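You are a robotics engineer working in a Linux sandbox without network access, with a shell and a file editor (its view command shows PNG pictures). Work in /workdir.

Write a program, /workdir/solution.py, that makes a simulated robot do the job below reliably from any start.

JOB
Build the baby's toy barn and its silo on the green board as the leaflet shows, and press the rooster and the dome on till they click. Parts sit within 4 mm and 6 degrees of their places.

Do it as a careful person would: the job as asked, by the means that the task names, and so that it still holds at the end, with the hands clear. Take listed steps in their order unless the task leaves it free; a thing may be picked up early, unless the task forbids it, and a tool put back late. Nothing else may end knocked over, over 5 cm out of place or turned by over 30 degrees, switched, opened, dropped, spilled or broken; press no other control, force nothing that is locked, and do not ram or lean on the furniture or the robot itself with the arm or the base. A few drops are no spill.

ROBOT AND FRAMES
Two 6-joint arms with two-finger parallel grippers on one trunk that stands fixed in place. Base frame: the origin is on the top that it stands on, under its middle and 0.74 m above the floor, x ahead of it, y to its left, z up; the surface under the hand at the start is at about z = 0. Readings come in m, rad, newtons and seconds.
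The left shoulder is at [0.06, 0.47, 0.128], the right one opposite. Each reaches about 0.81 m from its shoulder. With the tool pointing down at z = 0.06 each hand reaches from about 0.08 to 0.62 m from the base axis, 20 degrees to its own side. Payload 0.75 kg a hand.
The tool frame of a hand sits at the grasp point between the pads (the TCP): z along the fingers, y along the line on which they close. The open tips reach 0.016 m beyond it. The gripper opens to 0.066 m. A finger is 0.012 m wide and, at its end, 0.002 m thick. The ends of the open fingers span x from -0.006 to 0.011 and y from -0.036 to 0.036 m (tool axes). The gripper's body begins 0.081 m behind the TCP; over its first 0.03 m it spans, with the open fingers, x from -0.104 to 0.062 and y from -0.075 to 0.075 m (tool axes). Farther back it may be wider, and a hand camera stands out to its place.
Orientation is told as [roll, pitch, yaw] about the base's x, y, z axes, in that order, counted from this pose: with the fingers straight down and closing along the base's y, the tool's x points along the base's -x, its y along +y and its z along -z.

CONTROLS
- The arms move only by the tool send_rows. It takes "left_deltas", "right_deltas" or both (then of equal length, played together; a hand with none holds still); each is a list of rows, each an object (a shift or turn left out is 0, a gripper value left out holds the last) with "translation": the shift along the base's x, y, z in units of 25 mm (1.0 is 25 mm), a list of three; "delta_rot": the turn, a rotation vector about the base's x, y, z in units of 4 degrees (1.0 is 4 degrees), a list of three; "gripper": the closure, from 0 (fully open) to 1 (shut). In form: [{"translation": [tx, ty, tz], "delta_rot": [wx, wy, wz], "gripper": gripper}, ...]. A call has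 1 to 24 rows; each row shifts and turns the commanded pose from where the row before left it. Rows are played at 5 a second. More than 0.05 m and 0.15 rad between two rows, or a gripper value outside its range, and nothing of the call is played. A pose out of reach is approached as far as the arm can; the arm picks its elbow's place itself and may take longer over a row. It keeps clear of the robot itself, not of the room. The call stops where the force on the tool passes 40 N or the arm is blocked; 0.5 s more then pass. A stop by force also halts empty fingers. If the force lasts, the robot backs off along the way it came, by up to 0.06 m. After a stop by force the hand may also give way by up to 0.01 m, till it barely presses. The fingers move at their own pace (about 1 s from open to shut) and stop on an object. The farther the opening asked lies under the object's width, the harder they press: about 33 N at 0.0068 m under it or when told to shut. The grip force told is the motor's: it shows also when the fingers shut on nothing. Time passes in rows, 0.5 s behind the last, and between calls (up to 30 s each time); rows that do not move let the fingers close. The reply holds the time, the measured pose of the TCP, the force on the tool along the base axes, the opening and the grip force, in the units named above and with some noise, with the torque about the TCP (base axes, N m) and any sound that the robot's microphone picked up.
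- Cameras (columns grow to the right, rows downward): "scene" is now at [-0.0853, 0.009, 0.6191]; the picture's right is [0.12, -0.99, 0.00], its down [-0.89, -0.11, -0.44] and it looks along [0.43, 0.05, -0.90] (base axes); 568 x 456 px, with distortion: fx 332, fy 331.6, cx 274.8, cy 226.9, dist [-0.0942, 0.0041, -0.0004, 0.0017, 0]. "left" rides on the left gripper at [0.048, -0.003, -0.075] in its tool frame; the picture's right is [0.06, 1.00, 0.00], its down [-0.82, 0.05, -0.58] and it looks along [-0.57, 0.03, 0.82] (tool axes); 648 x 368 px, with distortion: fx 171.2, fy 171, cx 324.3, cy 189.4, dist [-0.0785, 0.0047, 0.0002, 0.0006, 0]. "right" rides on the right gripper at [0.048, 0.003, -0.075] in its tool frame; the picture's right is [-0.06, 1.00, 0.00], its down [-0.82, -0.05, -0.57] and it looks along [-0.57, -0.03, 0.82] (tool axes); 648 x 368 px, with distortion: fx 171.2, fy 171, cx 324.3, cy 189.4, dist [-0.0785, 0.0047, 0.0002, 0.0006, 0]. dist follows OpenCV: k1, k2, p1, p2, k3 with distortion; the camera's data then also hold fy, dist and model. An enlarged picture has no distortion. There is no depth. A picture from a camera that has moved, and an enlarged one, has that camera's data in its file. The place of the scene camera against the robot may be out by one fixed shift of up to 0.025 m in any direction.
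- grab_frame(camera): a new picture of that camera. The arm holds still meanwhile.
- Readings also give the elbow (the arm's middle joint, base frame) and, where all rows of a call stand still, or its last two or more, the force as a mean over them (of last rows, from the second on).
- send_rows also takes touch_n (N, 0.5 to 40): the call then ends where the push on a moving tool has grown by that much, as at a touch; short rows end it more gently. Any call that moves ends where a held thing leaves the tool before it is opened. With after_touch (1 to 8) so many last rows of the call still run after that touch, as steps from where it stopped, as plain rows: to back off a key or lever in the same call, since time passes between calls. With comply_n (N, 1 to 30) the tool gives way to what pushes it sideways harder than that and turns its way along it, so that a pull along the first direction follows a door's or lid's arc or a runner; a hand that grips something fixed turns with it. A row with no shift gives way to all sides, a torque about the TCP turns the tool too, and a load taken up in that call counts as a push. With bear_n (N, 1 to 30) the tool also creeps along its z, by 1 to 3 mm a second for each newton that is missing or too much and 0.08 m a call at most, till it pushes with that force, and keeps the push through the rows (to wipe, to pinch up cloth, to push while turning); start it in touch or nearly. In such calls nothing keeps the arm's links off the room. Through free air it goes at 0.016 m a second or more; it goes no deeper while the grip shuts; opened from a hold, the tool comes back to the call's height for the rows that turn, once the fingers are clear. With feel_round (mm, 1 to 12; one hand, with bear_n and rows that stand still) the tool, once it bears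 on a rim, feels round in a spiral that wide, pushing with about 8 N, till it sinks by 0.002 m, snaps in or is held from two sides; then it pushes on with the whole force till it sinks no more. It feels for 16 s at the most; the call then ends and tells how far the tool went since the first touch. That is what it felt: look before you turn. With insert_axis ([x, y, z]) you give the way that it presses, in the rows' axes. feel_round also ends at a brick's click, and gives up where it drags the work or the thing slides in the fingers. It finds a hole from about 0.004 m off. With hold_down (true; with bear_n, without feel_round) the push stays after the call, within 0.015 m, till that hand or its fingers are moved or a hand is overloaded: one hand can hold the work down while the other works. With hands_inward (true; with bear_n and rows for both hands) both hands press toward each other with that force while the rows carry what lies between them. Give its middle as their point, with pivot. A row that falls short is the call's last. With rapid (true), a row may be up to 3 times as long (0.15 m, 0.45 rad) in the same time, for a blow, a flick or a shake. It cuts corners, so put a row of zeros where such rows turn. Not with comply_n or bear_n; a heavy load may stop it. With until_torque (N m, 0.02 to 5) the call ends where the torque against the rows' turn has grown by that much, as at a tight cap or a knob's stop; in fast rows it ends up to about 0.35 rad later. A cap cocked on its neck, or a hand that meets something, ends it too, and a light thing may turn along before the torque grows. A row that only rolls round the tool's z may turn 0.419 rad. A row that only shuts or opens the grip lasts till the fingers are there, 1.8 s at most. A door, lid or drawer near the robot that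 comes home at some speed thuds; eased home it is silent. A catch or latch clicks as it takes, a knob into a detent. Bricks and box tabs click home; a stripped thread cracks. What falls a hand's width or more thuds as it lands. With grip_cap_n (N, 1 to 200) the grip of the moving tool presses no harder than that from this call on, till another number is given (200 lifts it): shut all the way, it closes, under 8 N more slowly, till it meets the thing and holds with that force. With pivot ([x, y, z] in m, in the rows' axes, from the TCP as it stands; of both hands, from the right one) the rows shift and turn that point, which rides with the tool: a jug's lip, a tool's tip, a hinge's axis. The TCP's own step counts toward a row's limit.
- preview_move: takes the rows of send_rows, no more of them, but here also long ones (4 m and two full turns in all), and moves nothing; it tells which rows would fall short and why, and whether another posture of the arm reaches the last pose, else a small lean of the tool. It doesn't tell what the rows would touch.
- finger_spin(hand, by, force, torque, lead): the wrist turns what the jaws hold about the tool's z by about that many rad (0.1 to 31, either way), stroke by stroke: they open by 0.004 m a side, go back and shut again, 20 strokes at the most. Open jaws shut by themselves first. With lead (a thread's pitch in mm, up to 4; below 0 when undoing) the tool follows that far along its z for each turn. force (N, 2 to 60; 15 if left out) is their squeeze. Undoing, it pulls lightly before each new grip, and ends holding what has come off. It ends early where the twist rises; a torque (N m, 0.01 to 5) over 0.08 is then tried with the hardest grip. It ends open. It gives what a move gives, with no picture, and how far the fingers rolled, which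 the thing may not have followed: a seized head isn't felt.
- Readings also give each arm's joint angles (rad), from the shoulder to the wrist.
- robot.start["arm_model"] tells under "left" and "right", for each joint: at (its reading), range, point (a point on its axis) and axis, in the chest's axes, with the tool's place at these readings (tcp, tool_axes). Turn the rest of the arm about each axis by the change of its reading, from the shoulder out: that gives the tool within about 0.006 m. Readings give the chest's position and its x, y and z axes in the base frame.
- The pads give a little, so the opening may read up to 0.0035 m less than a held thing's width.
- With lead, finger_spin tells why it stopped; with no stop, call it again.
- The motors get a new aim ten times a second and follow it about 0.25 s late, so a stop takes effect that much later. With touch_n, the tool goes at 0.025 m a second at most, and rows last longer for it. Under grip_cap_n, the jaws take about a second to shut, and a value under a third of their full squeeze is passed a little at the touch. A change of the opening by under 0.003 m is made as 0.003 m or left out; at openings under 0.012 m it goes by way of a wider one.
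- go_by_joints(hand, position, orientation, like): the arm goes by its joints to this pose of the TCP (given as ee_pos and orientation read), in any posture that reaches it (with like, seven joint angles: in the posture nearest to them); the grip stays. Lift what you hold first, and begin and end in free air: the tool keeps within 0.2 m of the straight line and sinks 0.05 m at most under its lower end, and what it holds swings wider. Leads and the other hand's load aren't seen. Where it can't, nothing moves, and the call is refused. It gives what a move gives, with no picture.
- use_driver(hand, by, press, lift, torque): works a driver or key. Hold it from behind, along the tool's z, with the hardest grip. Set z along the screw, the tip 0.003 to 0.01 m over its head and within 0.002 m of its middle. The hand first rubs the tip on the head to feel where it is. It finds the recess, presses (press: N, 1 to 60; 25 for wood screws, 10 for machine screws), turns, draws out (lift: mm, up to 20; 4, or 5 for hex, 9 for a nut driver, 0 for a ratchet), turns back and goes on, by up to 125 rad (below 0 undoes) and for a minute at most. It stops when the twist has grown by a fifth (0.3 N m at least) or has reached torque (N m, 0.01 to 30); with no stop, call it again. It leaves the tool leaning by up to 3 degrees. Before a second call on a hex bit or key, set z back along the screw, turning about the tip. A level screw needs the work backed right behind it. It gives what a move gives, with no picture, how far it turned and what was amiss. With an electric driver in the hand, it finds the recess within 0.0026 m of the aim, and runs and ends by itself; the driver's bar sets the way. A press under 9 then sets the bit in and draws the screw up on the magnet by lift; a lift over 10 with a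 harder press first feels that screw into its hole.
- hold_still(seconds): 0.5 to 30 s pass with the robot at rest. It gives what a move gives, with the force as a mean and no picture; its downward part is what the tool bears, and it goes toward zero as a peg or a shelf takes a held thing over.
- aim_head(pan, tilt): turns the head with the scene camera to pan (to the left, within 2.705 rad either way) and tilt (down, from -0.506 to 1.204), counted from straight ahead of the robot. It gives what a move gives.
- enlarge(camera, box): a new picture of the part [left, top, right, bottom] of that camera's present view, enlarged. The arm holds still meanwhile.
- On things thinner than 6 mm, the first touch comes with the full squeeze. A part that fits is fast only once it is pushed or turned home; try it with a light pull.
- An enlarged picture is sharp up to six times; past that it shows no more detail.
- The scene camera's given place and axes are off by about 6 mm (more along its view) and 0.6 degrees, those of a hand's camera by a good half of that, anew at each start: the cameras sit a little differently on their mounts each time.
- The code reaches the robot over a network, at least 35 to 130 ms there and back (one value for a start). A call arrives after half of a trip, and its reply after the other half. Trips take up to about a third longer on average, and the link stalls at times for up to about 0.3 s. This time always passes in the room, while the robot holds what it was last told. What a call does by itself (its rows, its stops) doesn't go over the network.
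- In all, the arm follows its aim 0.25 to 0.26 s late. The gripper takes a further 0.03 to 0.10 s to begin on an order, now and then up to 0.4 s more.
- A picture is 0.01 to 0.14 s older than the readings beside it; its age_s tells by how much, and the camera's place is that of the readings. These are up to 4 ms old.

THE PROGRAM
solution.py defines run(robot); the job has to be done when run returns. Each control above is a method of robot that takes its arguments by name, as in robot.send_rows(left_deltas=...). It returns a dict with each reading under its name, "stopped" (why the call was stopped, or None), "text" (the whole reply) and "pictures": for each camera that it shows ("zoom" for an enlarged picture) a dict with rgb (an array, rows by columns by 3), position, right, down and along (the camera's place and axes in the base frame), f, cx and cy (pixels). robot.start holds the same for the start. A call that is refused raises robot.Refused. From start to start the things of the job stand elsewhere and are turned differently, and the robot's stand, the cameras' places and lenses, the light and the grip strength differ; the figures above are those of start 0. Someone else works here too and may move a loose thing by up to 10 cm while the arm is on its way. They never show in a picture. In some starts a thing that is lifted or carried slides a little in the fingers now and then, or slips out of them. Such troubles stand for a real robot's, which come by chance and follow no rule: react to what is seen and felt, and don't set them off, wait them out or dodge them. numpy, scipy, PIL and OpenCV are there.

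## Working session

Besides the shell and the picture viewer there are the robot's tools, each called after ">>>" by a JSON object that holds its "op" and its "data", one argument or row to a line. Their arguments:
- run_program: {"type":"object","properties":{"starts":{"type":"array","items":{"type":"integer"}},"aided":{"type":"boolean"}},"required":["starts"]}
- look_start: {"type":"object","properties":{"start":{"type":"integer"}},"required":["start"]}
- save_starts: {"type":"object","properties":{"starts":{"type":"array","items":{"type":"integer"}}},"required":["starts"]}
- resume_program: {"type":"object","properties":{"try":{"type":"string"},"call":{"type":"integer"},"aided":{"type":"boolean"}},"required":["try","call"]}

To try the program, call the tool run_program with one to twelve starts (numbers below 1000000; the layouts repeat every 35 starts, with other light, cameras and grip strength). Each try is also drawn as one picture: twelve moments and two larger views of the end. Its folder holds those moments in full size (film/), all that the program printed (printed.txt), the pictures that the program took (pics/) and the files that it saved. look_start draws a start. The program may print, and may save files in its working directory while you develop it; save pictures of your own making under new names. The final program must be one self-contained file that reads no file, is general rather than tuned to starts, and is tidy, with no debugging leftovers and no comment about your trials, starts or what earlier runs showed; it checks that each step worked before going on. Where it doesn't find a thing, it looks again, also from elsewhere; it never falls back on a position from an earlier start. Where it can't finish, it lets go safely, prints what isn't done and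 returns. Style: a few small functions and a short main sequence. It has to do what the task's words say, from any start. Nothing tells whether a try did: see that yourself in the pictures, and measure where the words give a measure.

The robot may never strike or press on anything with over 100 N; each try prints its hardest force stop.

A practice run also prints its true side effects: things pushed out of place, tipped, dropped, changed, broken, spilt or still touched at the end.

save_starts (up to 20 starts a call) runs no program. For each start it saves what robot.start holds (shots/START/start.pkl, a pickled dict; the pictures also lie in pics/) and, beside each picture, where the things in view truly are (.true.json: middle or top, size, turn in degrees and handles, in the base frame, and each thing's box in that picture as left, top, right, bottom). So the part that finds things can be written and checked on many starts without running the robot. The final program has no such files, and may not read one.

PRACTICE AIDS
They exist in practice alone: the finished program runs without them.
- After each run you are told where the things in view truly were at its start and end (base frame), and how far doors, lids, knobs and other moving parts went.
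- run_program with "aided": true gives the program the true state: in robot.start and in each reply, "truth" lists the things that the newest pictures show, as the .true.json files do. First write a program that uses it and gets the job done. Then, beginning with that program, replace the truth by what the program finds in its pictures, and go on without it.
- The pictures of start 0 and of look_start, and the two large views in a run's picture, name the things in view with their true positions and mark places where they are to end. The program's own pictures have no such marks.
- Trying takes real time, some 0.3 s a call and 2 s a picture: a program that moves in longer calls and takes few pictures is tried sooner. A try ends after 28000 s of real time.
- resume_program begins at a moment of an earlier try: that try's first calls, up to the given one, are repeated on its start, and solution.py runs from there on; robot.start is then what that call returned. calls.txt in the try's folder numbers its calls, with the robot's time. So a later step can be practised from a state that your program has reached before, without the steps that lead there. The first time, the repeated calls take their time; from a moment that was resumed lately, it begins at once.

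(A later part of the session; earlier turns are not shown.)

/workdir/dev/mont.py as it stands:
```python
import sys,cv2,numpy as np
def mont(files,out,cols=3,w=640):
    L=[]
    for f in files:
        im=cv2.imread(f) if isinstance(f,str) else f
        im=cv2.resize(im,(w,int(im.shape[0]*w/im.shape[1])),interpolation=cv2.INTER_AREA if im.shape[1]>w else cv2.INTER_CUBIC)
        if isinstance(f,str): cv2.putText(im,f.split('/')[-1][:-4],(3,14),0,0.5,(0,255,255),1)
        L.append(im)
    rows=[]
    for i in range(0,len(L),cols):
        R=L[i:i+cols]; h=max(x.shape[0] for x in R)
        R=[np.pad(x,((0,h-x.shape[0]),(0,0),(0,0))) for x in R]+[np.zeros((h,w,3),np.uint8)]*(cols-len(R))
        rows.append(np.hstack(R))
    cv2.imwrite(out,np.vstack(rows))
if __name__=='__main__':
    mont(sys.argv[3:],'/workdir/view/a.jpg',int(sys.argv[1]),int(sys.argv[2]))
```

```bash
cd /workdir; cat > dev/p1_geometry.py <<'E'
"""Builds the toy barn and its silo on the green board, in the leaflet's order.

Every part has an edge model. The models are fitted to the pictures of the head and hand
cameras, which gives the true poses of hands, parts and places; the arms are steered by those.
"""
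import itertools

import cv2
import numpy as np
from scipy.spatial import ConvexHull
from scipy.spatial.transform import Rotation

MM, DEG = 0.001, np.pi / 180
X, Y, Z = np.eye(3)
RANDOM = np.random.default_rng(0)


# ---------------------------------------------------------------- poses

def unit(v):
    return v / np.maximum(np.linalg.norm(v, axis=-1, keepdims=True), 1e-12)


def pose(place=(0, 0, 0), axes=np.eye(3)):
    T = np.eye(4)
    T[:3, :3], T[:3, 3] = axes, place
    return T


def turn(rotvec):
    return pose(axes=Rotation.from_rotvec(rotvec).as_matrix())


def inverse(T):
    return pose(-T[:3, :3].T @ T[:3, 3], T[:3, :3].T)


def carry(T, points):
    return points @ T[:3, :3].T + T[:3, 3]


def moved(T, step):
    """T shifted by step[:3] and turned about its own origin by step[3:]."""
    return pose(T[:3, 3] + step[:3], turn(step[3:])[:3, :3] @ T[:3, :3])


def gap(goal, T):
    """The step that moves T to the goal."""
    return np.r_[goal[:3, 3] - T[:3, 3], Rotation.from_matrix(goal[:3, :3] @ T[:3, :3].T).as_rotvec()]


def raised(T, height):
    return pose(height * Z) @ T


def heading(T):
    return np.arctan2(T[1, 0], T[0, 0])


def spread(shift, angle):
    """A covariance from the uncertainty of a shift (mm) and of a turn (degrees), each per axis or for all."""
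    return np.diag(np.r_[np.broadcast_to(shift, 3) * MM, np.broadcast_to(angle, 3) * DEG] ** 2)


# ---------------------------------------------------------------- shapes (drawn in mm, kept in m)

GREEN, RED, WHITE, GREY, BLUE, YELLOW, WOOD, BLACK = range(8)


def box(low, high):
    return np.array(list(itertools.product(*zip(low, high))), float)


def ring(radius, z, count=12):
    angles = np.arange(count) * 2 * np.pi / count
    return np.c_[radius * np.cos(angles), radius * np.sin(angles), np.full(count, z)]


class Shape:
    """Points along a thing's edges, each with its two faces' normals, and convex blocks that fill the thing."""

    def __init__(self, spacing=3.0):
        self.spacing = spacing
        self.edges = np.zeros((0, 13))      # point, two normals, two colours, rounding, is it sharp
        self.blocks = []                    # the planes of each block
        self.corners = []                   # the corners of each block

    def add(self, points, first, second, colour, beyond=None, rounding=0.0, sharp=True):
        facts = [colour, colour if beyond is None else beyond, rounding * MM, sharp]
        columns = [points * MM, unit(np.array(first, float)), unit(np.array(second, float)), facts]
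        rows = np.hstack([np.broadcast_to(c, (len(points), np.shape(c)[-1])) for c in columns])
        self.edges = np.vstack([self.edges, rows])

    def edge(self, a, b, first, second, colour, spacing=None, **more):
        count = max(2, round(np.linalg.norm(b - a) / (spacing or self.spacing)))
        self.add(a + np.outer((np.arange(count) + 0.5) / count, b - a), first, second, colour, **more)

    def block(self, corners):
        corners = np.array(corners, float) * MM
        hull = ConvexHull(corners)
        self.blocks.append(np.unique(hull.equations.round(6), axis=0))
        self.corners.append(corners[hull.vertices])

    def prism(self, outline, low, high, colour, axes=np.eye(3), **more):
        """The edges of an anticlockwise outline drawn out from low to high along the last of the axes."""
        outline = np.array(outline, float)
        sides = np.roll(outline, -1, 0) - outline
        normals = unit(np.c_[sides[:, 1], -sides[:, 0]]) @ axes[:2]
        bottom, top = (outline @ axes[:2] + level * axes[2] for level in (low, high))
        for i in range(len(outline)):
            j = (i + 1) % len(outline)
            self.edge(bottom[i], bottom[j], -axes[2], normals[i], colour, **more)
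            self.edge(top[i], top[j], axes[2], normals[i], colour, **more)
            if sides[i, 0] * sides[j, 1] > sides[i, 1] * sides[j, 0]:
                self.edge(bottom[j], top[j], normals[i], normals[j], colour, **more)

    def cuboid(self, low, high, colour, **more):
        (a, b, c), (d, e, f) = low, high
        self.prism([(a, b), (d, b), (d, e), (a, e)], c, f, colour, **more)
        self.block(box(low, high))

    def lathe(self, profile, colour, centre=(0, 0, 0), count=60):
        """A turned shape; the profile lists (radius, height) upward along the outside."""
        profile = np.array(profile, float)
        sides = np.diff(profile, axis=0)
        normals = unit(np.c_[sides[:, 1], -sides[:, 0]])
        half = turn(np.pi / count * Z)[:3, :3]
        for i, normal in enumerate(normals):
            steps = max(1, round(np.linalg.norm(sides[i]) / min(self.spacing, 2)))
            faces = ring(*normal, count)
            for k in range(steps if abs(normal[0]) > 0.01 else 0):
                radius, z = profile[i] + sides[i] * (k + 0.5) / steps
                self.add(ring(radius, z, count) + centre, faces @ half, faces @ half.T, colour, sharp=False)
            if i:
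                many = int(np.clip(2 * np.pi * profile[i, 0] / self.spacing, 20, count))
                self.add(ring(*profile[i], many) + centre, ring(*normals[i - 1], many), ring(*normal, many),
                         colour, sharp=normals[i - 1] @ normal < 0.5)

    def paint(self, outline, normal, colour, beyond):
        """The border of a patch of colour; it runs anticlockwise about the face's normal."""
        outline = np.array(outline, float)
        for a, b in zip(outline, np.roll(outline, -1, 0)):
            out = 0.02 * unit(np.cross(b - a, normal))
            self.edge(a, b, normal - out, normal + out, colour, beyond=beyond)


class Frame:
    """A pose that may ride on another one, with the shape of the thing that is there."""

    def __init__(self, T, parent=None, shape=None, name=""):
        self.T, self.parent, self.shape, self.name = T, parent, shape, name

    @property
    def world(self):
        return self.T if self.parent is None else self.parent.world @ self.T

    @world.setter
    def world(self, T):
        self.T = T if self.parent is None else inverse(self.parent.world) @ T

    @property
    def place(self):
        return self.world[:3, 3]

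    def attach(self, parent):
        world, self.parent = self.world, parent
        self.world = world

    def rides_on(self, other):
        return self is other or (self.parent is not None and self.parent.rides_on(other))
E
cat > dev/p3_vision.py <<'E'


# ---------------------------------------------------------------- pictures

def ramp(value, none, full):
    return np.clip((value - none) / (full - none), 0, 1)


class View:
    """An undistorted picture: what colours it shows where, and the frame of its camera."""

    def __init__(self, picture, camera):
        self.camera, self.rgb = camera, picture["rgb"]
        self.f, self.centre = picture["f"], np.array([picture["cx"], picture["cy"]])
        self.size = np.array(self.rgb.shape[1::-1])
        logs = np.log(cv2.GaussianBlur(self.rgb.astype(np.float32), (0, 0), 0.8) + 6)
        light, red, blue = logs.mean(2), logs[..., 0] - logs[..., 1], logs[..., 2] - logs[..., 1]
        self.tones = np.dstack([light, red, blue])
        plain = ramp(blue, -0.36, -0.24) * ramp(blue, 0.2, 0.1) * ramp(red, 0.26, 0.17) * ramp(red, -0.22, -0.12)
        self.colours = np.dstack([
            ramp(red, -0.02, -0.16) * ramp(blue, -0.1, -0.22),
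            ramp(red, 0.5, 0.75),
            plain * ramp(light, 3.9, 4.3),
            plain * ramp(light, 3.5, 3.85) * ramp(light, 5.0, 4.8) * ramp(blue, -0.24, -0.12),
            ramp(blue, 0.08, 0.2) * ramp(red, -0.06, -0.18),
            ramp(blue, -0.8, -1.0) * ramp(red, 0.6, 0.45) * ramp(red, 0.0, 0.1),
            ramp(blue, -0.3, -0.5) * ramp(red, 0.6, 0.45) * ramp(red, 0.0, 0.12),
            ramp(light, 4.3, 4.0) * ramp(red, 0.4, 0.25) * ramp(red, -0.2, -0.1)]).astype(np.float32)

    def project(self, points):
        local = carry(inverse(self.camera.world), points)
        depth = np.maximum(local[..., 2:], 1e-3)
        return local[..., :2] / depth * self.f + self.centre, depth[..., 0]

    def covers(self, pixels, margin=4):
        return np.all((pixels > margin) & (pixels < self.size - 1 - margin), axis=-1)

    def point_at(self, pixel, height):
        """Where the ray through a pixel meets a level plane."""
        T = self.camera.world
        ray = T[:3, :3] @ np.r_[(np.array(pixel) - self.centre) / self.f, 1]
        return T[:3, 3] + ray * (height - T[2, 3]) / ray[2]


def hidden(eye, points, frame, margin):
    """Which points lie behind or in the blocks of a frame, when those are grown by a margin."""
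    back = inverse(frame.world)
    eye, points = carry(back, eye), carry(back, points)
    result = np.zeros(len(points), bool)
    for planes in frame.shape.blocks:
        start = planes[:, :3] @ eye + planes[:, 3] - margin
        end = points @ planes[:, :3].T + planes[:, 3] - margin
        crossing = start / np.where(abs(start - end) < 1e-12, 1e-12, start - end)
        enter = np.where((start > 0) & (end <= 0), crossing, 0).max(1)
        leave = np.where((start <= 0) & (end > 0), crossing, 1).min(1)
        result |= (enter < leave) & ~((start > 0) & (end > 0)).any(1)
    return result


class Trace:
    """The edge points of one thing that a view should show."""

    def __init__(self, view, thing, others):
        self.view, self.thing = view, thing
        T, eye, edges = thing.world, view.camera.place, thing.shape.edges
        rays = unit(edges[:, :3] - carry(inverse(T), eye))
        facing = -np.c_[(edges[:, 3:6] * rays).sum(1), (edges[:, 6:9] * rays).sum(1)]
        outline = (facing > 0).sum(1) == 1
        keep = outline | ((facing.min(1) > 0.12) & (edges[:, 12] > 0))
        edges, facing, outline = edges[keep], facing[keep], outline[keep]
        first, second = edges[:, 3:6], edges[:, 6:9]
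        across = unit(second * abs(facing[:, :1]) + np.where(outline, 1, -1)[:, None] * first * abs(facing[:, 1:]))
        bulge = np.where(outline[:, None], across, unit(first + second))
        inset = (first + second) / (1.001 + (first * second).sum(1, keepdims=True))
        points = carry(T, edges[:, :3] + edges[:, 11:12] * (bulge - inset))
        pixels, depth = view.project(points)
        keep = view.covers(pixels) & (depth > 0.02)
        for other in [thing] + [o for o in others if o is not thing]:
            if keep.any():
                keep[keep] = ~hidden(eye, points[keep], other, (-0.7 if other is thing else 0.5) * MM)
        self.points, self.pixels, self.depth, self.outline = points[keep], pixels[keep], depth[keep], outline[keep]
        self.normals = unit(across[keep] @ T[:3, :3].T @ view.camera.world[:3, :2])
        self.inner, self.outer = edges[keep, 9:11].astype(int).T
        upward = (first - second)[keep] @ T[2, :3]
        self.shading = np.where(~self.outline & (abs(upward) > 0.6), np.sign(upward), 0)

    def motion(self, frame):
        """How each point's pixel moves with a step of the frame."""
        sign = int(self.thing.rides_on(frame)) - int(self.view.camera.rides_on(frame))
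        axes = self.view.camera.world[:3, :3].T
        slopes = ((self.pixels - self.view.centre) / self.view.f)[:, :, None]
        shift = (axes[:2] - slopes * axes[2]) * (sign * self.view.f / self.depth)[:, None, None]
        return np.concatenate([shift, np.cross((self.points - frame.place)[:, None], shift)], axis=2)

    def agreement(self, pixels, reach, chosen=slice(None)):
        """From 0 to 1: how much the picture at these pixels looks like each point's edge."""
        view, step = self.view, self.normals[chosen] * reach
        (u, v), (s, t) = (np.moveaxis(np.clip(np.rint(p), 0, view.size - 1).astype(int), -1, 0)
                          for p in (pixels - step, pixels + step))
        change = view.tones[v, u] - view.tones[t, s]
        contrast = np.linalg.norm(change, axis=-1)
        inside, outside = view.colours[v, u, self.inner[chosen]], view.colours[t, s, self.outer[chosen]]
        likeness = inside * np.where(self.outline[chosen], 1 - 0.4 * outside, outside)
        return likeness * contrast / (contrast + 0.12) * (change[..., 0] * self.shading[chosen] >= 0)

    def offsets(self, reach):
        """How far along its normal each point's edge is found (pixels), and how clear it is."""
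        steps = np.arange(-reach - 1, reach + 1.01, 0.5)
        line = self.pixels[:, None] + steps[:, None] * self.normals[:, None]
        along = self.normals[:, None, ::-1] * [-1, 1]
        tones = sum(cv2.remap(self.view.tones, (line + k * along).astype(np.float32), None, cv2.INTER_LINEAR,
                              borderMode=cv2.BORDER_REPLICATE) for k in (-1.5, 0, 1.5)) / 3
        slope = np.linalg.norm(np.gradient(np.exp(tones[..., :1] - 4.6) * (1 + tones * [0, 1, 1]), axis=1), axis=-1)
        peak = np.pad((slope[:, 1:-1] > slope[:, :-2]) & (slope[:, 1:-1] >= slope[:, 2:]), ((0, 0), (1, 1)))
        clear = self.agreement(line.swapaxes(0, 1), 2.0).T * peak * (slope > 0.008)
        best = np.clip((clear * np.exp(-0.5 * (steps / reach) ** 2)).argmax(1), 1, len(steps) - 2)
        rows = np.arange(len(best))
        before, here, after = (slope[rows, best + k] for k in (-1, 0, 1))
        fine = np.clip(0.5 * (before - after) / np.minimum(before - 2 * here + after, -1e-9), -1, 1)
        return steps[best] + 0.5 * fine, clear[rows, best] * (clear[rows, best] > 0.15)


def traces_of(views, things, others):
    traces = [Trace(view, thing, others) for view in views for thing in things]
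    return [trace for trace in traces if len(trace.points) >= 4]


def search(views, things, others, frame, prior, rounds=7, tries=300):
    """Moves a frame, within its uncertainty, to where the things' edges agree best with the pictures."""
    traces = [t for t in traces_of(views, things, others) if t.motion(frame).any()]
    if not traces:
        return 0.0
    share = min(1.0, 400 / sum(len(t.points) for t in traces))
    picks = [RANDOM.permutation(len(t.points))[:int(len(t.points) * share) + 1] for t in traces]
    motions = [t.motion(frame)[pick] for t, pick in zip(traces, picks)]
    mean, covariance, weight = np.zeros(6), prior * 1.5, np.linalg.inv(prior)
    for _ in range(rounds):
        steps = np.vstack([mean, RANDOM.multivariate_normal(mean, covariance, tries, method="eigh")])
        scores = []
        for trace, pick, motion in zip(traces, picks, motions):
            shifts = (motion @ steps.T).transpose(2, 0, 1)
            reach = np.clip(0.5 * (shifts * trace.normals[pick]).sum(2).std(0), 1.5, 12)[:, None]
            scores.append(trace.agreement(trace.pixels[pick] + shifts, reach, pick))
        score = np.hstack(scores).mean(1) - 0.002 * ((steps @ weight) * steps).sum(1)
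        best = steps[np.argsort(-score)[:tries // 12]]
        mean, covariance = best.mean(0), 0.75 * np.cov(best.T) + 0.25 * covariance
    frame.world = moved(frame.world, mean)
    return score.max()


def refine(views, things, others, priors, anchors=None, reaches=(5, 3, 2, 2)):
    """Fits the frames in priors (frame: covariance) to the edges nearby; gives their covariances."""
    frames = list(priors)
    anchors = anchors or {frame: frame.T for frame in frames}
    information = np.zeros((6 * len(frames),) * 2)
    for reach in reaches:
        rows, misses, weights = [np.zeros((0, len(information)))], [[]], [[]]
        for trace in traces_of(views, things, others):
            offsets, clear = trace.offsets(reach)
            rows.append(np.hstack([np.einsum("ni,nij->nj", trace.normals, trace.motion(f)) for f in frames]))
            misses.append(offsets)
            weights.append(clear / (1 + (trace.view.f * 0.3 * MM / trace.depth) ** 2))
        rows, misses, weights = np.vstack(rows), np.concatenate(misses), np.concatenate(weights)
        belief, pull = np.zeros_like(information), np.zeros(len(information))
        for i, frame in enumerate(frames):
            own = slice(6 * i, 6 * i + 6)
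            anchor = anchors[frame] if frame.parent is None else frame.parent.world @ anchors[frame]
            belief[own, own] = np.linalg.inv(priors[frame])
            pull[own] = belief[own, own] @ gap(anchor, frame.world)
        step = np.zeros(len(information))
        for scale in (1.0, 0.6, 0.4, 0.4):
            trust = weights / (1 + ((misses - rows @ step) / (scale * reach)) ** 2) ** 2
            information = rows.T @ (rows * trust[:, None]) + belief
            step = np.linalg.solve(information, rows.T @ (trust * misses) + pull)
        for i, frame in enumerate(frames):
            frame.world = moved(frame.world, step[6 * i:6 * i + 6])
    covariance = np.linalg.inv(information)
    return {frame: covariance[6 * i:6 * i + 6, 6 * i:6 * i + 6] for i, frame in enumerate(frames)}


def support(views, thing, others):
    """The share of a thing's visible edge points that the pictures bear out, and their number."""
    found = [np.zeros(0, bool)]
    for trace in traces_of(views, [thing], others):
        offsets, clear = trace.offsets(3)
        found.append((clear > 0) & (abs(offsets) < 1 + trace.view.f * 0.4 * MM / trace.depth))
    found = np.concatenate(found)
    return found.sum() / max(len(found), 1), len(found)
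E
cat > dev/models.py <<'E'
# parametrised models for metrology
D=dict(bh=18.,sx0=-111.,sx1=29.,sy=48.,sw=10.75,sc=1.5,px=100.,pr=5.,pc=1.,
 core=5.,bar=3.75,pl=99.,pround=0.8,pw=10.,
 hh=19.,hp=56.,hw=10.75,
 wl=64.5,el=42.5,wh=84.,wt=3.,wround=0.6,dw=25.,dh=58.,df=5.,winx=27.,winw=13.,winz0=38.,winz1=64.,
 rl=87.,rw=65.,re=5.,ky=43.,kz=38.,rz=55.,cw=15.,cz=88.,pinr=3.,pinz=97.,cround=1.,
 dr=25.,dc=1.5,dhole=7.,dhh=48.,
 mr=26.,ms=12.,mh=34.,mr2=26.)
XZ=np.array([X,Z,-Y]); YZ=np.array([Y,Z,X])
def socket(s,x,y,top,w,c,colour):
    for out,al in ((X,Y),(Y,X),(-X,Y),(-Y,X)):
        mid=np.array([x,y,top-c])+w*out
        s.edge(mid-w*al,mid+w*al,Z-out,-out,colour,spacing=1.5)
def board(d):
    s=Shape(5); h=d['bh']
    s.prism([(-145,-80),(145,-80),(145,80),(-145,80)],0,h,GREEN)
    s.block(box((-145,-80,0),(145,80,h-2)))
    for x in (d['sx0'],d['sx1']):
        for y in (-d['sy'],d['sy']): socket(s,x,y,h,d['sw'],d['sc'],GREEN)
    s.spacing=2
    s.lathe([(d['pr'],h),(d['pr'],130-d['pc']),(d['pr']-d['pc'],130),(0,130)],WOOD,(d['px'],0,0),24)
    s.block(np.vstack([ring(d['pr'],h),ring(d['pr'],130)])+(d['px'],0,0))
    return s
def post(d):
    s=Shape(3); c,b,w,L=d['core'],d['bar'],d['pw'],d['pl']
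    q=[(c,-b),(c,b),(w,b),(w,w),(b,w),(b,c)][1:]+[(-b,c)][:0]
    out=[]
    for k in range(4):
        R=turn(k*90*DEG*Z)[:2,:2]
        out+=[R@p for p in np.array([(c,-b),(c,b),(w,b),(w,w),(b,w)])]
        s.block(carry(turn(k*90*DEG*Z),box((b,b,0),(w,w,L))))
    s.block(box((-c,-c,0),(c,c,L)))
    s.prism(out,0,L,WHITE,rounding=d['pround'])
    return s
def holder(d):
    s=Shape(5); h=d['hh']
    s.prism([(-35,-110),(35,-110),(35,110),(-35,110)],0,h,WOOD)
    s.block(box((-35,-110,0),(35,110,h-2)))
    return s
def wall(d,kind):
    s=Shape(3); L=d['el'] if kind=='end' else d['wl']; H,t=d['wh'],d['wt']
    if kind=='door':
        w,h,f=d['dw'],d['dh'],d['df']
        s.prism([(-L,0),(-w,0),(-w,h),(w,h),(w,0),(L,0),(L,H),(-L,H)],-t,t,RED,XZ,rounding=d['wround'])
        for lo,hi in (((-L,-t,0),(-w,t,H)),((w,-t,0),(L,t,H)),((-L,-t,h),(L,t,H))): s.block(box(lo,hi))
        patches=[(-w-f,w+f,0,h+f)]
    else:
        s.prism([(-L,0),(L,0),(L,H),(-L,H)],-t,t,RED,XZ,rounding=d['wround']); s.block(box((-L,-t,0),(L,t,H)))
        patches=[(x-d['winw'],x+d['winw'],d['winz0'],d['winz1']) for x in ([0] if kind=='end' else [-d['winx'],d['winx']])]
    for a,b,c,e in patches:
        o=np.array([(a,-t-.3,c),(b,-t-.3,c),(b,-t-.3,e),(a,-t-.3,e)])
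        s.paint(o,-Y,WHITE,RED); s.paint(o*(-1,-1,1),Y,WHITE,RED)
    return s
def roof(d):
    s=Shape(4); L,w=d['rl'],d['rw']
    o=[(-w,0),(w,0),(w,d['re']),(d['ky'],d['kz']),(0,d['rz']),(-d['ky'],d['kz']),(-w,d['re'])]
    s.prism(o,-L,L,GREY,YZ); s.block([(x,y,z) for x in (-L,L) for y,z in o])
    s.edges[s.edges[:,2]<1e-6,9:11]=WHITE
    s.spacing=2; c=d['cw']
    n=len(s.edges); s.cuboid((-c,-c,d['rz']-10),(c,c,d['cz']),WHITE,rounding=d['cround'])
    s.spacing=1; r=d['pinr']
    s.lathe([(r,d['cz']),(r,d['pinz']-.6),(r-.6,d['pinz']),(0,d['pinz'])],WOOD,count=24)
    return s
def drum(d):
    s=Shape(3); r,c,h,b=d['dr'],d['dc'],d['dhh'],d['dhole']
    s.lathe([(0,0),(r-c,0),(r,c),(r,h-c),(r-c,h),(b,h),(b-2,h-4)],BLUE)
    s.block(np.vstack([ring(r-.5,0.5,16),ring(r-.5,h-.5,16)]))
    return s
def dome(d):
    s=Shape(3); r,k,h,r2=d['mr'],d['ms'],d['mh'],d['mr2']
    a=np.linspace(0,np.pi/2,16)
    pr=[(0,0),(r,0)]+list(zip(r2*np.cos(a),k+(h-k)*np.sin(a)))
    s.lathe(pr,WHITE,count=90)
    s.block(np.vstack([ring(q-.5,z) for q,z in pr[1:-1:3]]))
    return s
E
cat > dev/lib.py <<'E'
import glob,pickle,json,sys,time
for _f in sorted(glob.glob('/workdir/dev/p[0-9]*.py')): exec(compile(open(_f).read(),_f,'exec'))
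np.set_printoptions(precision=2,suppress=True,linewidth=200)
sys.path.insert(0,'/workdir/dev')
from mont import mont
def campose(p):
    A=np.c_[p['right'],p['down'],p['along']]; u,_,vt=np.linalg.svd(A); return pose(p['position'],u@vt)
def undist(p,f=None):
    if 'dist' not in p: return p
    K=np.array([[p['f'],0,p['cx']],[0,p['fy'],p['cy']],[0,0,1]]); K2=K.copy(); K2[1,1]=p['f']
    q=dict(p); q['rgb']=cv2.undistort(p['rgb'],K,np.array(p['dist']),None,K2); del q['dist']; return q
def loadpic(path):
    p=json.load(open(path+'.json')); p['rgb']=cv2.imread(path+'.png')[...,::-1].copy(); return p
def overlay(view,things,others,scale=1.5):
    im=cv2.resize(view.rgb[...,::-1],None,fx=scale,fy=scale,interpolation=cv2.INTER_CUBIC)
    for t in traces_of([view],things,others):
        off,cl=t.offsets(3)
        for p,o,c in zip(t.pixels,off,cl):
            q=((p+0.5)*scale-0.5)*16
            cv2.circle(im,(int(q[0]),int(q[1])),14,(0,255,0) if c>0 and abs(o)<1.2 else (0,255,255) if c>0 else (255,0,255),-1,cv2.LINE_AA,4)
    return im
def st(d): return np.r_[d[:3]/MM,d[3:]/DEG]
E
cat > dev/t1.py <<'E'
exec(open('/workdir/dev/lib.py').read()); exec(open('/workdir/dev/models.py').read())
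log={n:(c,p,r) for n,c,p,r in pickle.load(open('/workdir/runs/006_start3/log.pkl','rb'))}
def P(x,y,z,yaw): return pose((x,y,z))@turn(yaw*DEG*Z)
B=Frame(P(.28,.119,0,-37),None,board(D))
H=Frame(P(.3,.559,0,-84),None,holder(D))
posts=[Frame(pose((0,k*.056,.005)),H,post(D)) for k in (-1.5,-.5,.5,1.5)]
walls=[Frame(P(x,y,.008,-89),None,wall(D,k)) for x,y,k in ((.463,.384,'win'),(.413,.383,'end'),(.363,.383,'end'),(.313,.382,'door'))]
R=Frame(P(.342,-.163,0,-162),None,roof(D)); Dr=[Frame(P(.162,-.254,0,0),None,drum(D)),Frame(P(.549,-.244,0,0),None,drum(D))]; M=Frame(P(.301,-.384,0,0),None,dome(D))
things=[B,H,R,M]+posts+walls+Dr
cam=Frame(campose(loadpic('/workdir/runs/004_start3/pics/006_zoom'))); T0=cam.T
views=[View(loadpic(f'/workdir/runs/004_start3/pics/{n:03d}_zoom'),cam) for n in (6,7,8,9,11,12)]
t=time.time()
print(search(views,things,things,cam,spread(10,0.7)),st(gap(cam.T,T0)),time.time()-t)
print(search(views,things,things,cam,spread(3,0.3)),st(gap(cam.T,T0)),time.time()-t)
C=refine(views,things,things,{cam:spread(10,1)}); print(st(gap(cam.T,T0)),st(np.sqrt(np.diag(C[cam]))),time.time()-t)
for th in things:
    A=th.world; C=refine(views,[th],things,{th:spread((1,1,.01),(.01,.01,1))}); print(st(gap(th.world,A)),support(views,th,things))
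mont([overlay(v,things,things) for v in views],'/workdir/view/a.jpg',3,660)
E
python3 dev/t1.py
```

```text
0.5109865343684562 [-2.43 -5.96 -9.03 -0.37 -0.42 -0.16] 0.2097165584564209
0.5269513329438773 [-3.32 -5.52 -9.75 -0.37 -0.5  -0.21] 0.393204927444458
[ -3.38  -6.52 -10.48  -0.31  -0.53  -0.17] [0.35 0.26 0.27 0.02 0.03 0.01] 0.8057312965393066
[ 0.86 -0.42  0.    0.   -0.    0.36] (np.float64(0.9395973154362416), 596)
[ 0.39  0.4   0.    0.   -0.   -0.1 ] (np.float64(0.9900990099009901), 202)
[-1.64 -0.39  0.   -0.   -0.   -0.66] (np.float64(0.625531914893617), 470)
[-0.37 -0.41  0.    0.   -0.    0.01] (np.float64(0.32432432432432434), 74)
[-0.33 -0.45 -0.    0.   -0.   -0.98] (np.float64(0.9798387096774194), 248)
[-0.31 -0.42 -0.    0.   -0.   -0.86] (np.float64(0.9717741935483871), 248)
[-0.26 -0.32 -0.    0.    0.   -0.6 ] (np.float64(0.979757085020243), 247)
[-0.2  -0.27 -0.    0.    0.   -0.33] (np.float64(0.9840637450199203), 251)
[-0.32 -0.9  -0.   -0.   -0.   -0.71] (np.float64(0.8085808580858086), 303)
[-0.34 -0.44 -0.    0.   -0.   -0.88] (np.float64(0.8037037037037037), 270)
[-0.23 -0.91 -0.    0.   -0.   -0.83] (np.float64(0.8757763975155279), 322)
[-0.28 -0.48 -0.   -0.   -0.   -0.7 ] (np.float64(0.5603053435114503), 655)
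[-0.16  0.01 -0.   -0.    0.    0.01] (np.float64(0.41379310344827586), 116)
[0. 0. 0. 0. 0. 0.] (np.float64(0.0), 0)
```

View /workdir/view/a.jpg

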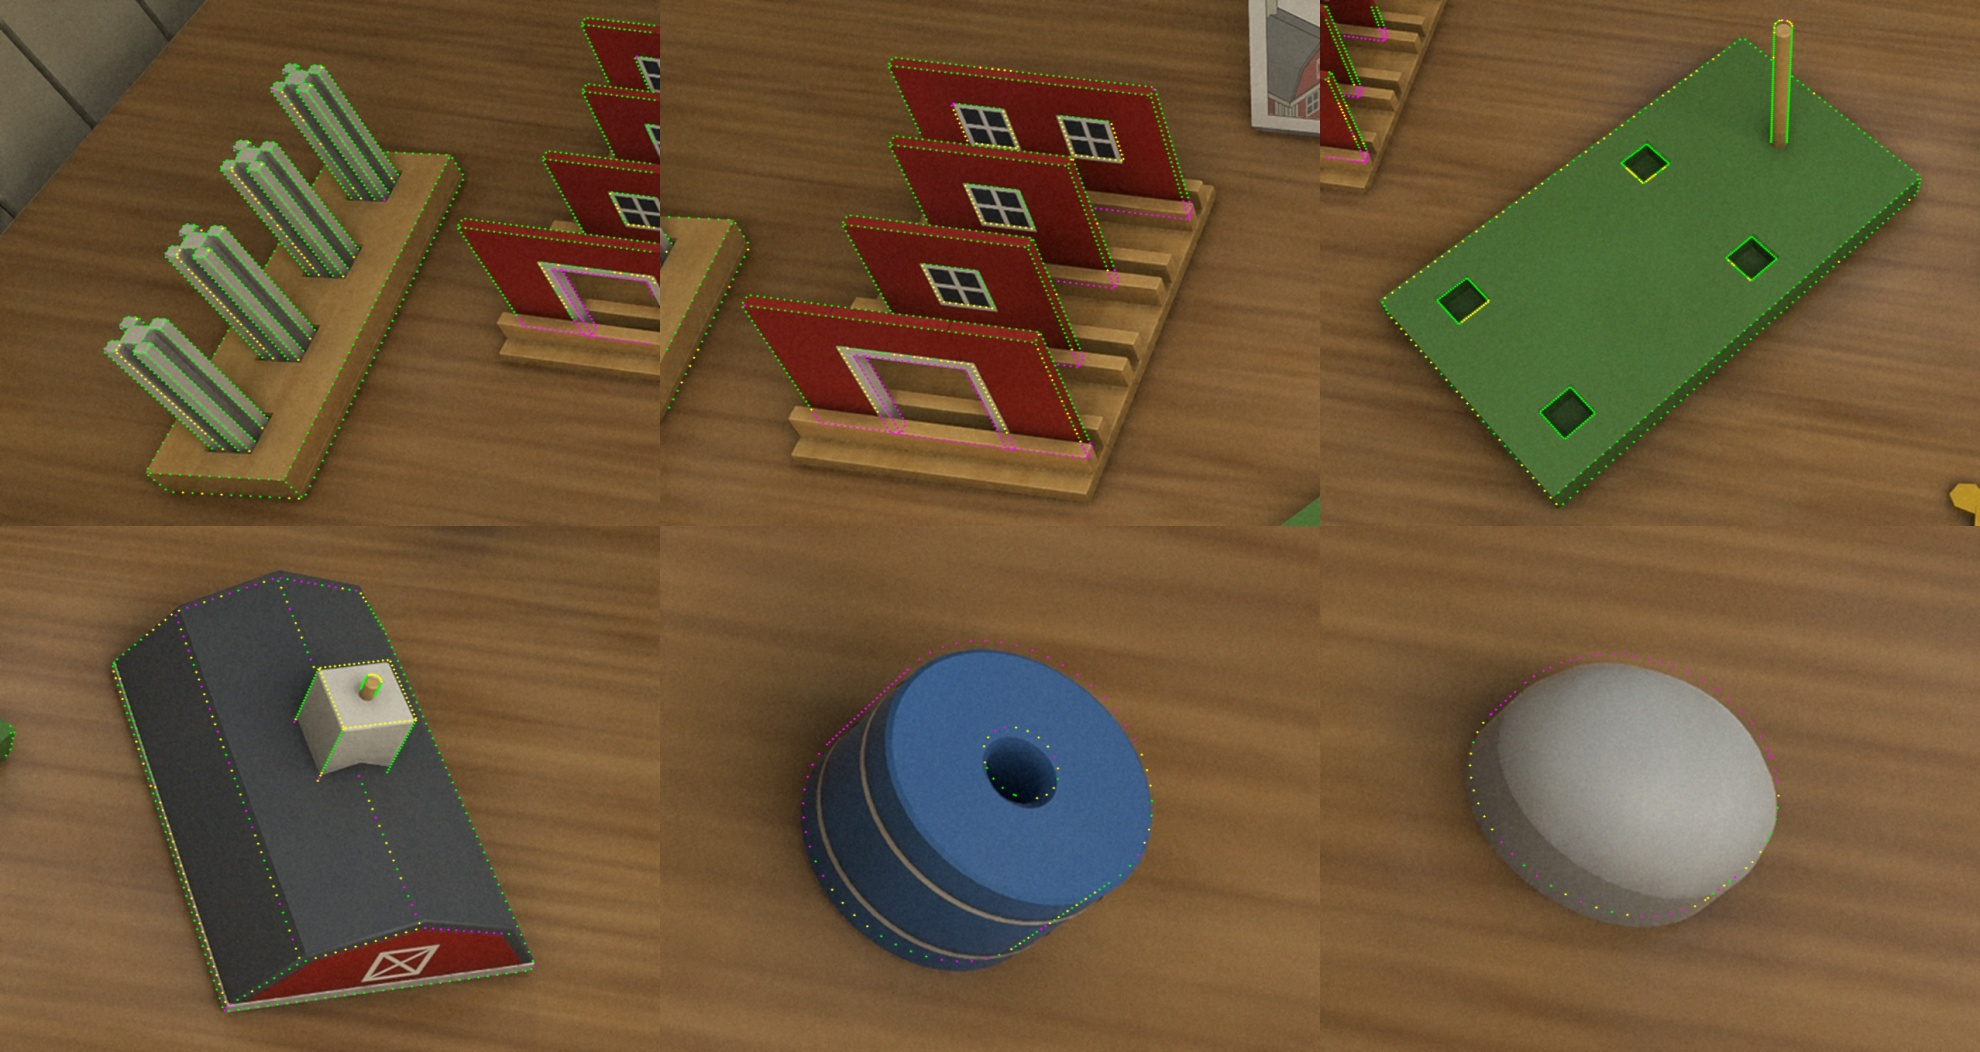

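```bash
cd /workdir; cat > dev/kin.py <<'E'
LIM=np.array([[-3.054,3.054],[-1.815,1.2217],[0.035,3.106],[-3.054,3.054],[-1.83,2.199],[-3.054,3.054]])
SH={'left':np.array([0.06,0.47,0.128]),'right':np.array([0.06,-0.47,0.128])}
UP,OFF,FORE,HAND=np.hypot(0.05955,0.3),np.arctan2(0.05955,0.3),0.3,0.19974
def rz(a): c,s=np.cos(a),np.sin(a); return np.array([[c,-s,0],[s,c,0],[0,0,1]])
def ry(a): c,s=np.cos(a),np.sin(a); return np.array([[c,0,s],[0,1,0],[-s,0,c]])
def chain(h,q):
    A=rz(q[0]); U=A@ry(q[1]+OFF); F=A@ry(q[1]+q[2]); F2=F@rz(q[3]); W=F2@ry(q[4]); T=W@rz(q[5])
    s=SH[h]; e=s+UP*U[:,2]; w=e+FORE*F[:,2]; p=w+HAND*W[:,2]
    ax=np.array([Z,A[:,1],A[:,1],F[:,2],F2[:,1],W[:,2]]); pt=np.array([s,s,e,w,w,w])
    return pose(p,T),ax,pt
def fk(h,q): return chain(h,q)[0]
def jac(h,q):
    T,ax,pt=chain(h,q); return np.vstack([np.cross(ax,T[:3,3]-pt).T,ax.T])
def ik(h,T):
    w=T[:3,3]-HAND*T[:3,2]-SH[h]; a=np.arctan2(w[1],w[0]); r=np.hypot(w[0],w[1]); d=np.linalg.norm(w)
    c=(d*d-UP*UP-FORE*FORE)/(2*UP*FORE)
    if abs(c)>1: return None
    b=np.arccos(c); u=np.arctan2(r,w[2])-np.arctan2(FORE*np.sin(b),UP+FORE*np.cos(b))
    M=(rz(a)@ry(u+b)).T@T[:3,:3]
    return np.array([a,u-OFF,b+OFF,np.arctan2(M[1,2],M[0,2]),np.arccos(np.clip(M[2,2],-1,1)),np.arctan2(M[2,1],-M[2,0])])
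R0=np.diag([-1.,1,-1])
def readpose(r,h): return pose(r[h+'_ee_pos'],Rotation.from_euler('xyz',r[h+'_orientation']).as_matrix()@R0)
def readq(r,h):
    q=np.array(r[h+'_joint angles'])[[0,1,3,4,5,6]]; s=-1 if h=='left' else 1
    return q*[s,1,1,s,1,s]
E
cat > dev/x_cal.py <<'E'
import pickle
def run(robot):
    log=[]; rng=np.random.default_rng(1)
    cmd={h:readpose(robot.start,h) for h in SH}
    def note(kind,h,r,**kw): log.append(dict(kind=kind,h=h,cmd=cmd[h].copy(),r={k:v for k,v in r.items() if k not in('pictures','truth','text')},**kw))
    def play(h,Ts,kind='move',extra=0,grip=None):
        rows=[]
        for T in Ts:
            d=gap(T,cmd[h]); cmd[h]=T
            rows.append({'translation':(d[:3]/0.025).tolist(),'delta_rot':(d[3:]/DEG/4).tolist()})
        rows+=[{}]*extra
        if grip is not None: rows[0]=dict(rows[0],gripper=grip)
        for i in range(0,len(rows),24):
            r=robot.send_rows(**{h+'_deltas':rows[i:i+24]})
            if r['stopped']: print('STOP',r['stopped'])
        note(kind,h,r); return r
    def goq(h,q,kind='move',extra=0):
        q0=ik(h,cmd[h]); n=1
        while True:
            Ts=[fk(h,q0+(q-q0)*k/n) for k in range(n+1)]
            G=np.array([gap(b,a) for a,b in zip(Ts,Ts[1:])])
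            if np.linalg.norm(G[:,:3],axis=1).max()<0.04 and np.linalg.norm(G[:,3:],axis=1).max()<0.14: break
            n+=1
        return play(h,Ts[1:],kind,extra)
    def pic(h,r,box,tag):
        p=robot.enlarge(camera=h,box=box)['pictures']['zoom']
        p=dict(p); p['rgb']=cv2.imencode('.jpg',p['rgb'],[1,97])[1]
        note(tag,h,r,pic=p)
    def sync(h,T):
        e=Rotation.from_matrix(T[:3,:3]@R0).as_euler('xyz')
        r=robot.go_by_joints(hand=h,position=T[:3,3].tolist(),orientation=e.tolist()); cmd[h]=T; note('sync',h,r); print(r['text'][:400])
    for h,s in (('left',1),('right',-1)): sync(h,pose((0.25,0.47*s,0.3),R0))
    for h,s in (('left',1),('right',-1)):
        n=0
        while n<26:
            p=np.array([rng.uniform(.14,.34),rng.uniform(-.14,.14),rng.uniform(.18,.24)])
            az=np.arctan2(p[1]-.47*s,p[0]-.06)
            T=pose(p)@turn((az+rng.uniform(-1.6,1.6))*Z)@turn(Y*rng.choice([0,0,-20,20,-35,35])*DEG)@pose(axes=R0)
            q=ik(h,T)
            if q is None or np.any(q<LIM[:,0]+.1) or np.any(q>LIM[:,1]-.1) or q[2]<0.45 or q[4]<.4: continue
            w=p-.2*T[:3,2]
            if np.hypot(w[0]+.05,w[1])<.2: continue
            r=goq(h,q,extra=2); pic(h,r,[130,0,520,220],'cal'); n+=1
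        q=ik(h,pose((0.25,0.03*s,0.19))@turn(-s*60*DEG*Z)@pose(axes=R0)); r=goq(h,q,extra=2)
        if h=='left':
            for j in range(6):
                pic(h,r,[200,0,450,170],f'sw{j}')
                for k in [1]*4+[-1]*8+[1]*4:
                    q=q.copy(); q[j]+=k*(0.005 if j<3 else 0.01); r=goq(h,q,f'step{j}',extra=1); pic(h,r,[200,0,450,170],f'sw{j}')
        for g in (0,.3,.5,.7,.9,1,0):
            r=play(h,[cmd[h]],extra=5,grip=g); pic(h,r,[230,120,420,228],'finger'); pic(h,r,[0,0,648,368],'fingerfull')
        goq(h,ik(h,pose((0.25,0.47*s,0.3),R0)))
    pickle.dump(log,open('log.pkl','wb'))
E
cat dev/p1_geometry.py dev/kin.py dev/x_cal.py > solution.py
```

```text
(no output)
```

>>> {"op": "run_program", "data": {
  "starts": [29],
  "aided": true
}}

```text
start 29: the program ran to its end; ended at 317 s after 352 calls; force stops 0; side effects: none; picture: runs/007_start29/film.png
truly, at the start (base frame, m): barn board middle [0.237, -0.015, 0.065], turned -90.0 degrees; window wall middle [0.386, 0.237, 0.05], turned -85.0 degrees; end wall middle [0.336, 0.233, 0.05], turned -85.0 degrees; end wall middle [0.286, 0.229, 0.05], turned -85.0 degrees; door wall middle [0.237, 0.225, 0.05], turned -85.0 degrees; corner post middle [0.271, 0.364, 0.055], turned -84.0 degrees; corner post middle [0.327, 0.37, 0.055], turned -84.0 degrees; corner post middle [0.383, 0.376, 0.055], turned -84.0 degrees; corner post middle [0.438, 0.382, 0.055], turned -84.0 degrees; barn roof middle [0.39, -0.315, 0.049], turned -90.0 degrees; silo drum middle [0.138, -0.219, 0.024], turned -143.0 degrees; silo drum middle [0.393, -0.061, 0.024], turned -56.0 degrees; rooster vane middle [0.53, -0.243, 0.006], turned 92.0 degrees; silo dome middle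 [0.193, -0.324, 0.017], turned -96.0 degrees; slotted stand middle [0.311, 0.231, 0.011], turned -85.0 degrees; barn leaflet middle [0.595, 0.049, 0.133], turned -91.0 degrees
truly, at the end (base frame, m): barn board middle [0.237, -0.015, 0.065], turned -90.0 degrees; window wall middle [0.386, 0.237, 0.05], turned -85.0 degrees; end wall middle [0.336, 0.233, 0.05], turned -85.0 degrees; end wall middle [0.286, 0.229, 0.05], turned -85.0 degrees; door wall middle [0.237, 0.225, 0.05], turned -85.0 degrees; corner post middle [0.271, 0.364, 0.055], turned -84.0 degrees; corner post middle [0.327, 0.37, 0.055], turned -84.0 degrees; corner post middle [0.383, 0.376, 0.055], turned -84.0 degrees; corner post middle [0.438, 0.382, 0.055], turned -84.0 degrees; barn roof middle [0.39, -0.315, 0.049], turned -90.0 degrees; silo drum middle [0.138, -0.219, 0.024], turned -143.0 degrees; silo drum middle [0.393, -0.061, 0.024], turned -56.0 degrees; rooster vane middle [0.53, -0.243, 0.006], turned 92.0 degrees; silo dome middle [0.193, -0.324, 0.017], turned -96.0 degrees; post holder middle [0.355, 0.373, 0.01], turned -84.0 degrees; slotted stand middle [0.311, 0.231, 0.011], turned -85.0 degrees
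t: 1.8
left_ee_pos: [0.2543, 0.4691, 0.2965]
left_orientation: [0.0, 0.011, 0.002]
left_contact_force: [3.4, 0.2, 2.4]
left_ft_torque: [0.04, -0.13, 0.02]
left_width: 0.0661
left_grip_force: 0.1
left_joint angles: [0.005, -0.504, 0.0, 1.815, 0.0, 1.841, 0.005]
left_elbow: [-0.033, 0.4701, 0.4189]
right_ee_pos: [0.3205, -0.1499, 0.2175]
right_orientation: [-0.009, 0.009, 0.002]
right_contact_force:
t: 3.6
left_ee_pos: [0.2538, 0.4694, 0.2961]
left_orientation: [0.0, 0.012, 0.002]
left_contact_force: [4.2, -0.5, 1.7]
left_ft_torque: [0.06, -0.13, 0.05]
left_width: 0.0661
left_grip_force: 0.0
left_joint angles: [0.003, -0.506, 0.0, 1.819, 0.0, 1.843, 0.005]
left_elbow: [-0.033, 0.4701, 0.4189]
right_ee_pos: [0.2544, -0.4687, 0.2973]
right_orientation: [-0.002, 0.011, -0.002]
right_contact_forc
```

```bash
cd /workdir; cat > dev/bundle.py <<'E'
def index(shape):
    shape.edges=np.c_[shape.edges[:,:13],np.arange(len(shape.edges))]; return shape
_src=open('/workdir/dev/p3_vision.py').read().replace("        self.inner, self.outer =","        self.index=edges[keep,-1].astype(int)\n        self.inner, self.outer =")
exec(_src)
def bundle(groups,things,makers,D,names,priors,its=(5,3,2,2),intr=True,others=()):
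    """groups: list of views; makers: thing->function(D)"""
    frames=list(priors); anch={f:f.T.copy() for f in frames}; D0=dict(D)
    kinds=sorted({v.kind for v in groups}); K=np.zeros((len(kinds),3))
    n=6*len(frames)+len(names)+3*len(kinds)
    for reach in its:
        cache={}
        for t in things:
            m=makers[t]
            if m not in cache:
                s=index(m(D)); dd={}
                for k in names:
                    e=m({**D,k:D[k]+1e-3}).edges
                    if len(e)!=len(s.edges): e=m({**D,k:D[k]-1e-3}).edges; g=-(e[:,:3]-s.edges[:,:3])/1e-3
                    else: g=(e[:,:3]-s.edges[:,:3])/1e-3
                    if abs(g).max()>0: dd[k]=g
                cache[m]=s,dd
            t.shape=cache[m][0]
        A,b,w=[],[],[]
        for tr in traces_of(groups,things,list(things)+list(others)):
            off,cl=tr.offsets(reach); J=np.zeros((len(off),n))
            for i,f in enumerate(frames): J[:,6*i:6*i+6]=np.einsum('ni,nij->nj',tr.normals,tr.motion(f))
            S=np.einsum('ni,nij->nj',tr.normals,tr.motion(tr.thing)[:,:,:3])
            for k,g in cache[makers[tr.thing]][1].items(): J[:,6*len(frames)+names.index(k)]=(S*(g[tr.index]@tr.thing.world[:3,:3].T)).sum(1)
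            o=6*len(frames)+len(names)+3*kinds.index(tr.view.kind)
            J[:,o:o+2]=tr.normals; J[:,o+2]=(tr.normals*(tr.pixels-tr.view.centre)).sum(1)
            A.append(J); b.append(off); w.append(cl/(1+(tr.view.f*0.2*MM/tr.depth)**2))
        A,b,w=np.vstack(A),np.concatenate(b),np.concatenate(w)
        Bm=np.zeros((n,n)); pull=np.zeros(n)
        for i,f in enumerate(frames):
            s=slice(6*i,6*i+6); Bm[s,s]=np.linalg.inv(priors[f]); a=anch[f] if f.parent is None else f.parent.world@anch[f]; pull[s]=Bm[s,s]@gap(a,f.world)
        o=6*len(frames)
        for i,k in enumerate(names): Bm[o+i,o+i]=1/9; pull[o+i]=(D0[k]-D[k])/9
        o+=len(names)
        for i in range(len(kinds)):
            for j in range(3): Bm[o+3*i+j,o+3*i+j]=([1,1,1e4][j] if intr else 1e12); pull[o+3*i+j]=-K[i,j]*[1,1,1e4][j]
        x=np.zeros(n)
        for sc in (1,.6,.4,.4):
            t=w/(1+((b-A@x)/(sc*reach))**2)**2; I=A.T@(A*t[:,None])+Bm; x=np.linalg.solve(I,A.T@(t*b)+pull)
        for i,f in enumerate(frames): f.world=moved(f.world,x[6*i:6*i+6])
        for i,k in enumerate(names): D[k]+=x[6*len(frames)+i]
        dK=x[o:].reshape(-1,3); K+=dK
        for v in groups: k=dK[kinds.index(v.kind)]; v.centre=v.centre+k[:2]; v.f*=1+k[2]
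        print('reach',reach,'n',(w>0).sum(),'mad',np.median(abs(b-A@x)[w>0]).round(3))
    sd=np.sqrt(np.diag(np.linalg.inv(I)))
    print(', '.join(f'{k}={D[k]:.2f}({sd[6*len(frames)+i]:.2f})' for i,k in enumerate(names)))
    for k,v in zip(kinds,K): print(k,v[:2],'%.4f'%v[2])
E
cat > dev/t2.py <<'E'
exec(open('/workdir/dev/lib.py').read()); exec(open('/workdir/dev/models.py').read()); exec(open('/workdir/dev/bundle.py').read())
log={n:(c,p,r) for n,c,p,r in pickle.load(open('/workdir/runs/006_start3/log.pkl','rb'))}
def P(x,y,z,yaw): return pose((x,y,z))@turn(yaw*DEG*Z)
mk={}
def T(Tm,m,par=None):
    f=Frame(Tm,par,m(D)); mk[f]=m; return f
B=T(P(.28,.119,0,-37),board); H=T(P(.3,.5595,0,-84),holder)
posts=[T(P(x,y,.005,-84),post) for x,y in ((.217,.551),(.272,.557),(.328,.562),(.384,.568))]
WM={k:(lambda d,k=k:wall(d,k)) for k in('win','end','door')}
walls=[T(P(x,y,.008,-89),WM[k]) for x,y,k in ((.463,.384,'win'),(.413,.383,'end'),(.363,.383,'end'),(.313,.382,'door'))]
R=T(P(.342,-.163,0,-162),roof); Dr=[T(P(.162,-.254,0,0),drum),T(P(.549,-.244,0,0),drum)]; M=T(P(.301,-.384,0,0),dome)
things=[B,H,R,M]+posts+walls+Dr
cam=Frame(campose(loadpic('/workdir/runs/004_start3/pics/006_zoom'))); T0=cam.T
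views=[View(loadpic(f'/workdir/runs/004_start3/pics/{n:03d}_zoom'),cam) for n in (6,7,8,9,11,12)]
for v in views: v.kind='scene'
search(views,things,things,cam,spread(10,0.7)); refine(views,things,things,{cam:spread(10,1)})
pri={cam:spread(20,2)}
for t in things: pri[t]=spread((.4,.4,.01),(.01,.01,.4))
for t in posts+walls: pri[t]=spread((.4,.4,.3),.4)
zs=[]
for n in log:
    c,p,r=log[n]
    if c=='scene' or not n.endswith('_full'): continue
    f=Frame(campose(p)); F0=f.T; v=View(undist(p),f); v.kind='full'
    for s in (spread(10,2.5),spread(4,1),spread(1.5,.4)): sc=search([v],things,things,f,s)
    refine([v],things,things,{f:spread(10,2)})
    z=View(log[n[:-5]][1],Frame(inverse(F0)@campose(log[n[:-5]][1]),f)); z.kind='zoom'
    search([z,v],things,things,f,spread(1,.3)); refine([z,v],things,things,{f:spread(10,2)})
    print(n,round(sc,2),st(gap(f.T,F0))); pri[f]=spread(20,3); views+=[v,z]; zs.append(z)
names=[k for k in D if k not in('pround','wround','cround','sc','pc','dw','dh','hp','hw','dc')]
bundle(views,things,mk,D,names,pri,its=(6,5,4,3,2,2))
print(st(gap(cam.T,T0)))
mont([overlay(v,things,things) for v in zs],'/workdir/view/a.jpg',3,660)
pickle.dump((D,[t.T for t in things],cam.T,{i:(z.camera.world) for i,z in enumerate(zs)}),open('/workdir/dev/b6.pkl','wb'))
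E
python3 dev/t2.py
```

```text
post_top_full 0.41 [-2.29  3.02  3.8   1.74  0.57 -0.45]
post_top2_full 0.42 [-3.42  3.75  2.15  1.57 -0.06 -0.65]
post_obl_full 0.41 [-3.94  3.74  1.72  1.77  0.19 -0.67]
post_obl2_full 0.42 [-3.8   3.77  1.57  1.64  0.24 -0.67]
wall_a_full 0.38 [-2.05 -4.01  0.5   1.89  0.2  -0.48]
wall_a2_full 0.39 [-2.34 -4.23  0.34  1.99  0.13 -0.51]
wall_b_full 0.38 [-1.83  2.87 -0.62  2.21 -1.13 -0.58]
hole_full 0.36 [ 0.48  4.29 -3.2   0.82 -1.79 -1.04]
hole2_full 0.35 [ 0.74  5.15 -3.28  0.5  -1.7  -1.08]
peg_full 0.35 [-0.63  7.14 -5.33 -0.18 -1.55  0.06]
cupola_full 0.21 [ 2.68 -5.1   1.94  1.74  1.7   4.16]
gable_full 0.2 [-0.42 -4.22  1.95  1.42  1.5   3.76]
drum_full 0.18 [-1.76 -4.29  2.36  1.24  1.43  3.8 ]
roo1_full 0.3 [ 7.08  0.84  5.45 -0.28  2.95  3.74]
roo2_full 0.25 [ 4.4  -0.47 -4.83  1.45 -1.21  2.89]
dome_full 0.25 [-3.37 -3.23 -0.7   1.16 -0.75  3.49]
reach 6 n 23753 mad 0.381
reach 5 n 23763 mad 0.367
reach 4 n 23370 mad 0.351
reach 3 n 23026 mad 0.332
reach 2 n 22432 mad 0.311
reach 2 n 22158 mad 0.312
bh=19.24(0.13), sx0=-110.11(0.09), sx1=29.87(0.13), sy=47.99(0.06), sw=10.56(0.04), px=99.89(0.16), pr=5.02(0.05), core=5.24(0.07), bar=3.51(0.02), pl=94.31(0.26), pw=9.87(0.01), hh=14.43(0.20), wl=64.19(0.05), el=42.19(0.05), wh=78.81(0.12), wt=3.02(0.02), df=6.19(0.06), winx=26.20(0.10), winw=13.72(0.06), winz0=27.14(0.24), winz1=59.12(0.15), rl=86.99(0.08), rw=64.43(0.07), re=5.83(0.20), ky=42.05(0.07), kz=41.92(0.17), rz=59.67(0.21), cw=15.00(0.04), cz=85.84(0.17), pinr=2.88(0.11), pinz=95.34(0.40), dr=24.97(0.06), dhole=6.68(0.08), dhh=47.56(0.26), mr=26.04(0.09), ms=12.45(0.70), mh=34.26(0.53), mr2=25.98(0.10)
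full [-0.86 -0.48] 0.0033
scene [ 0.34 -0.05] 0.0019
zoom [-1.15 -0.12] 0.0029
[ -1.19  -4.73 -10.06  -0.61  -0.37   0.01]
```

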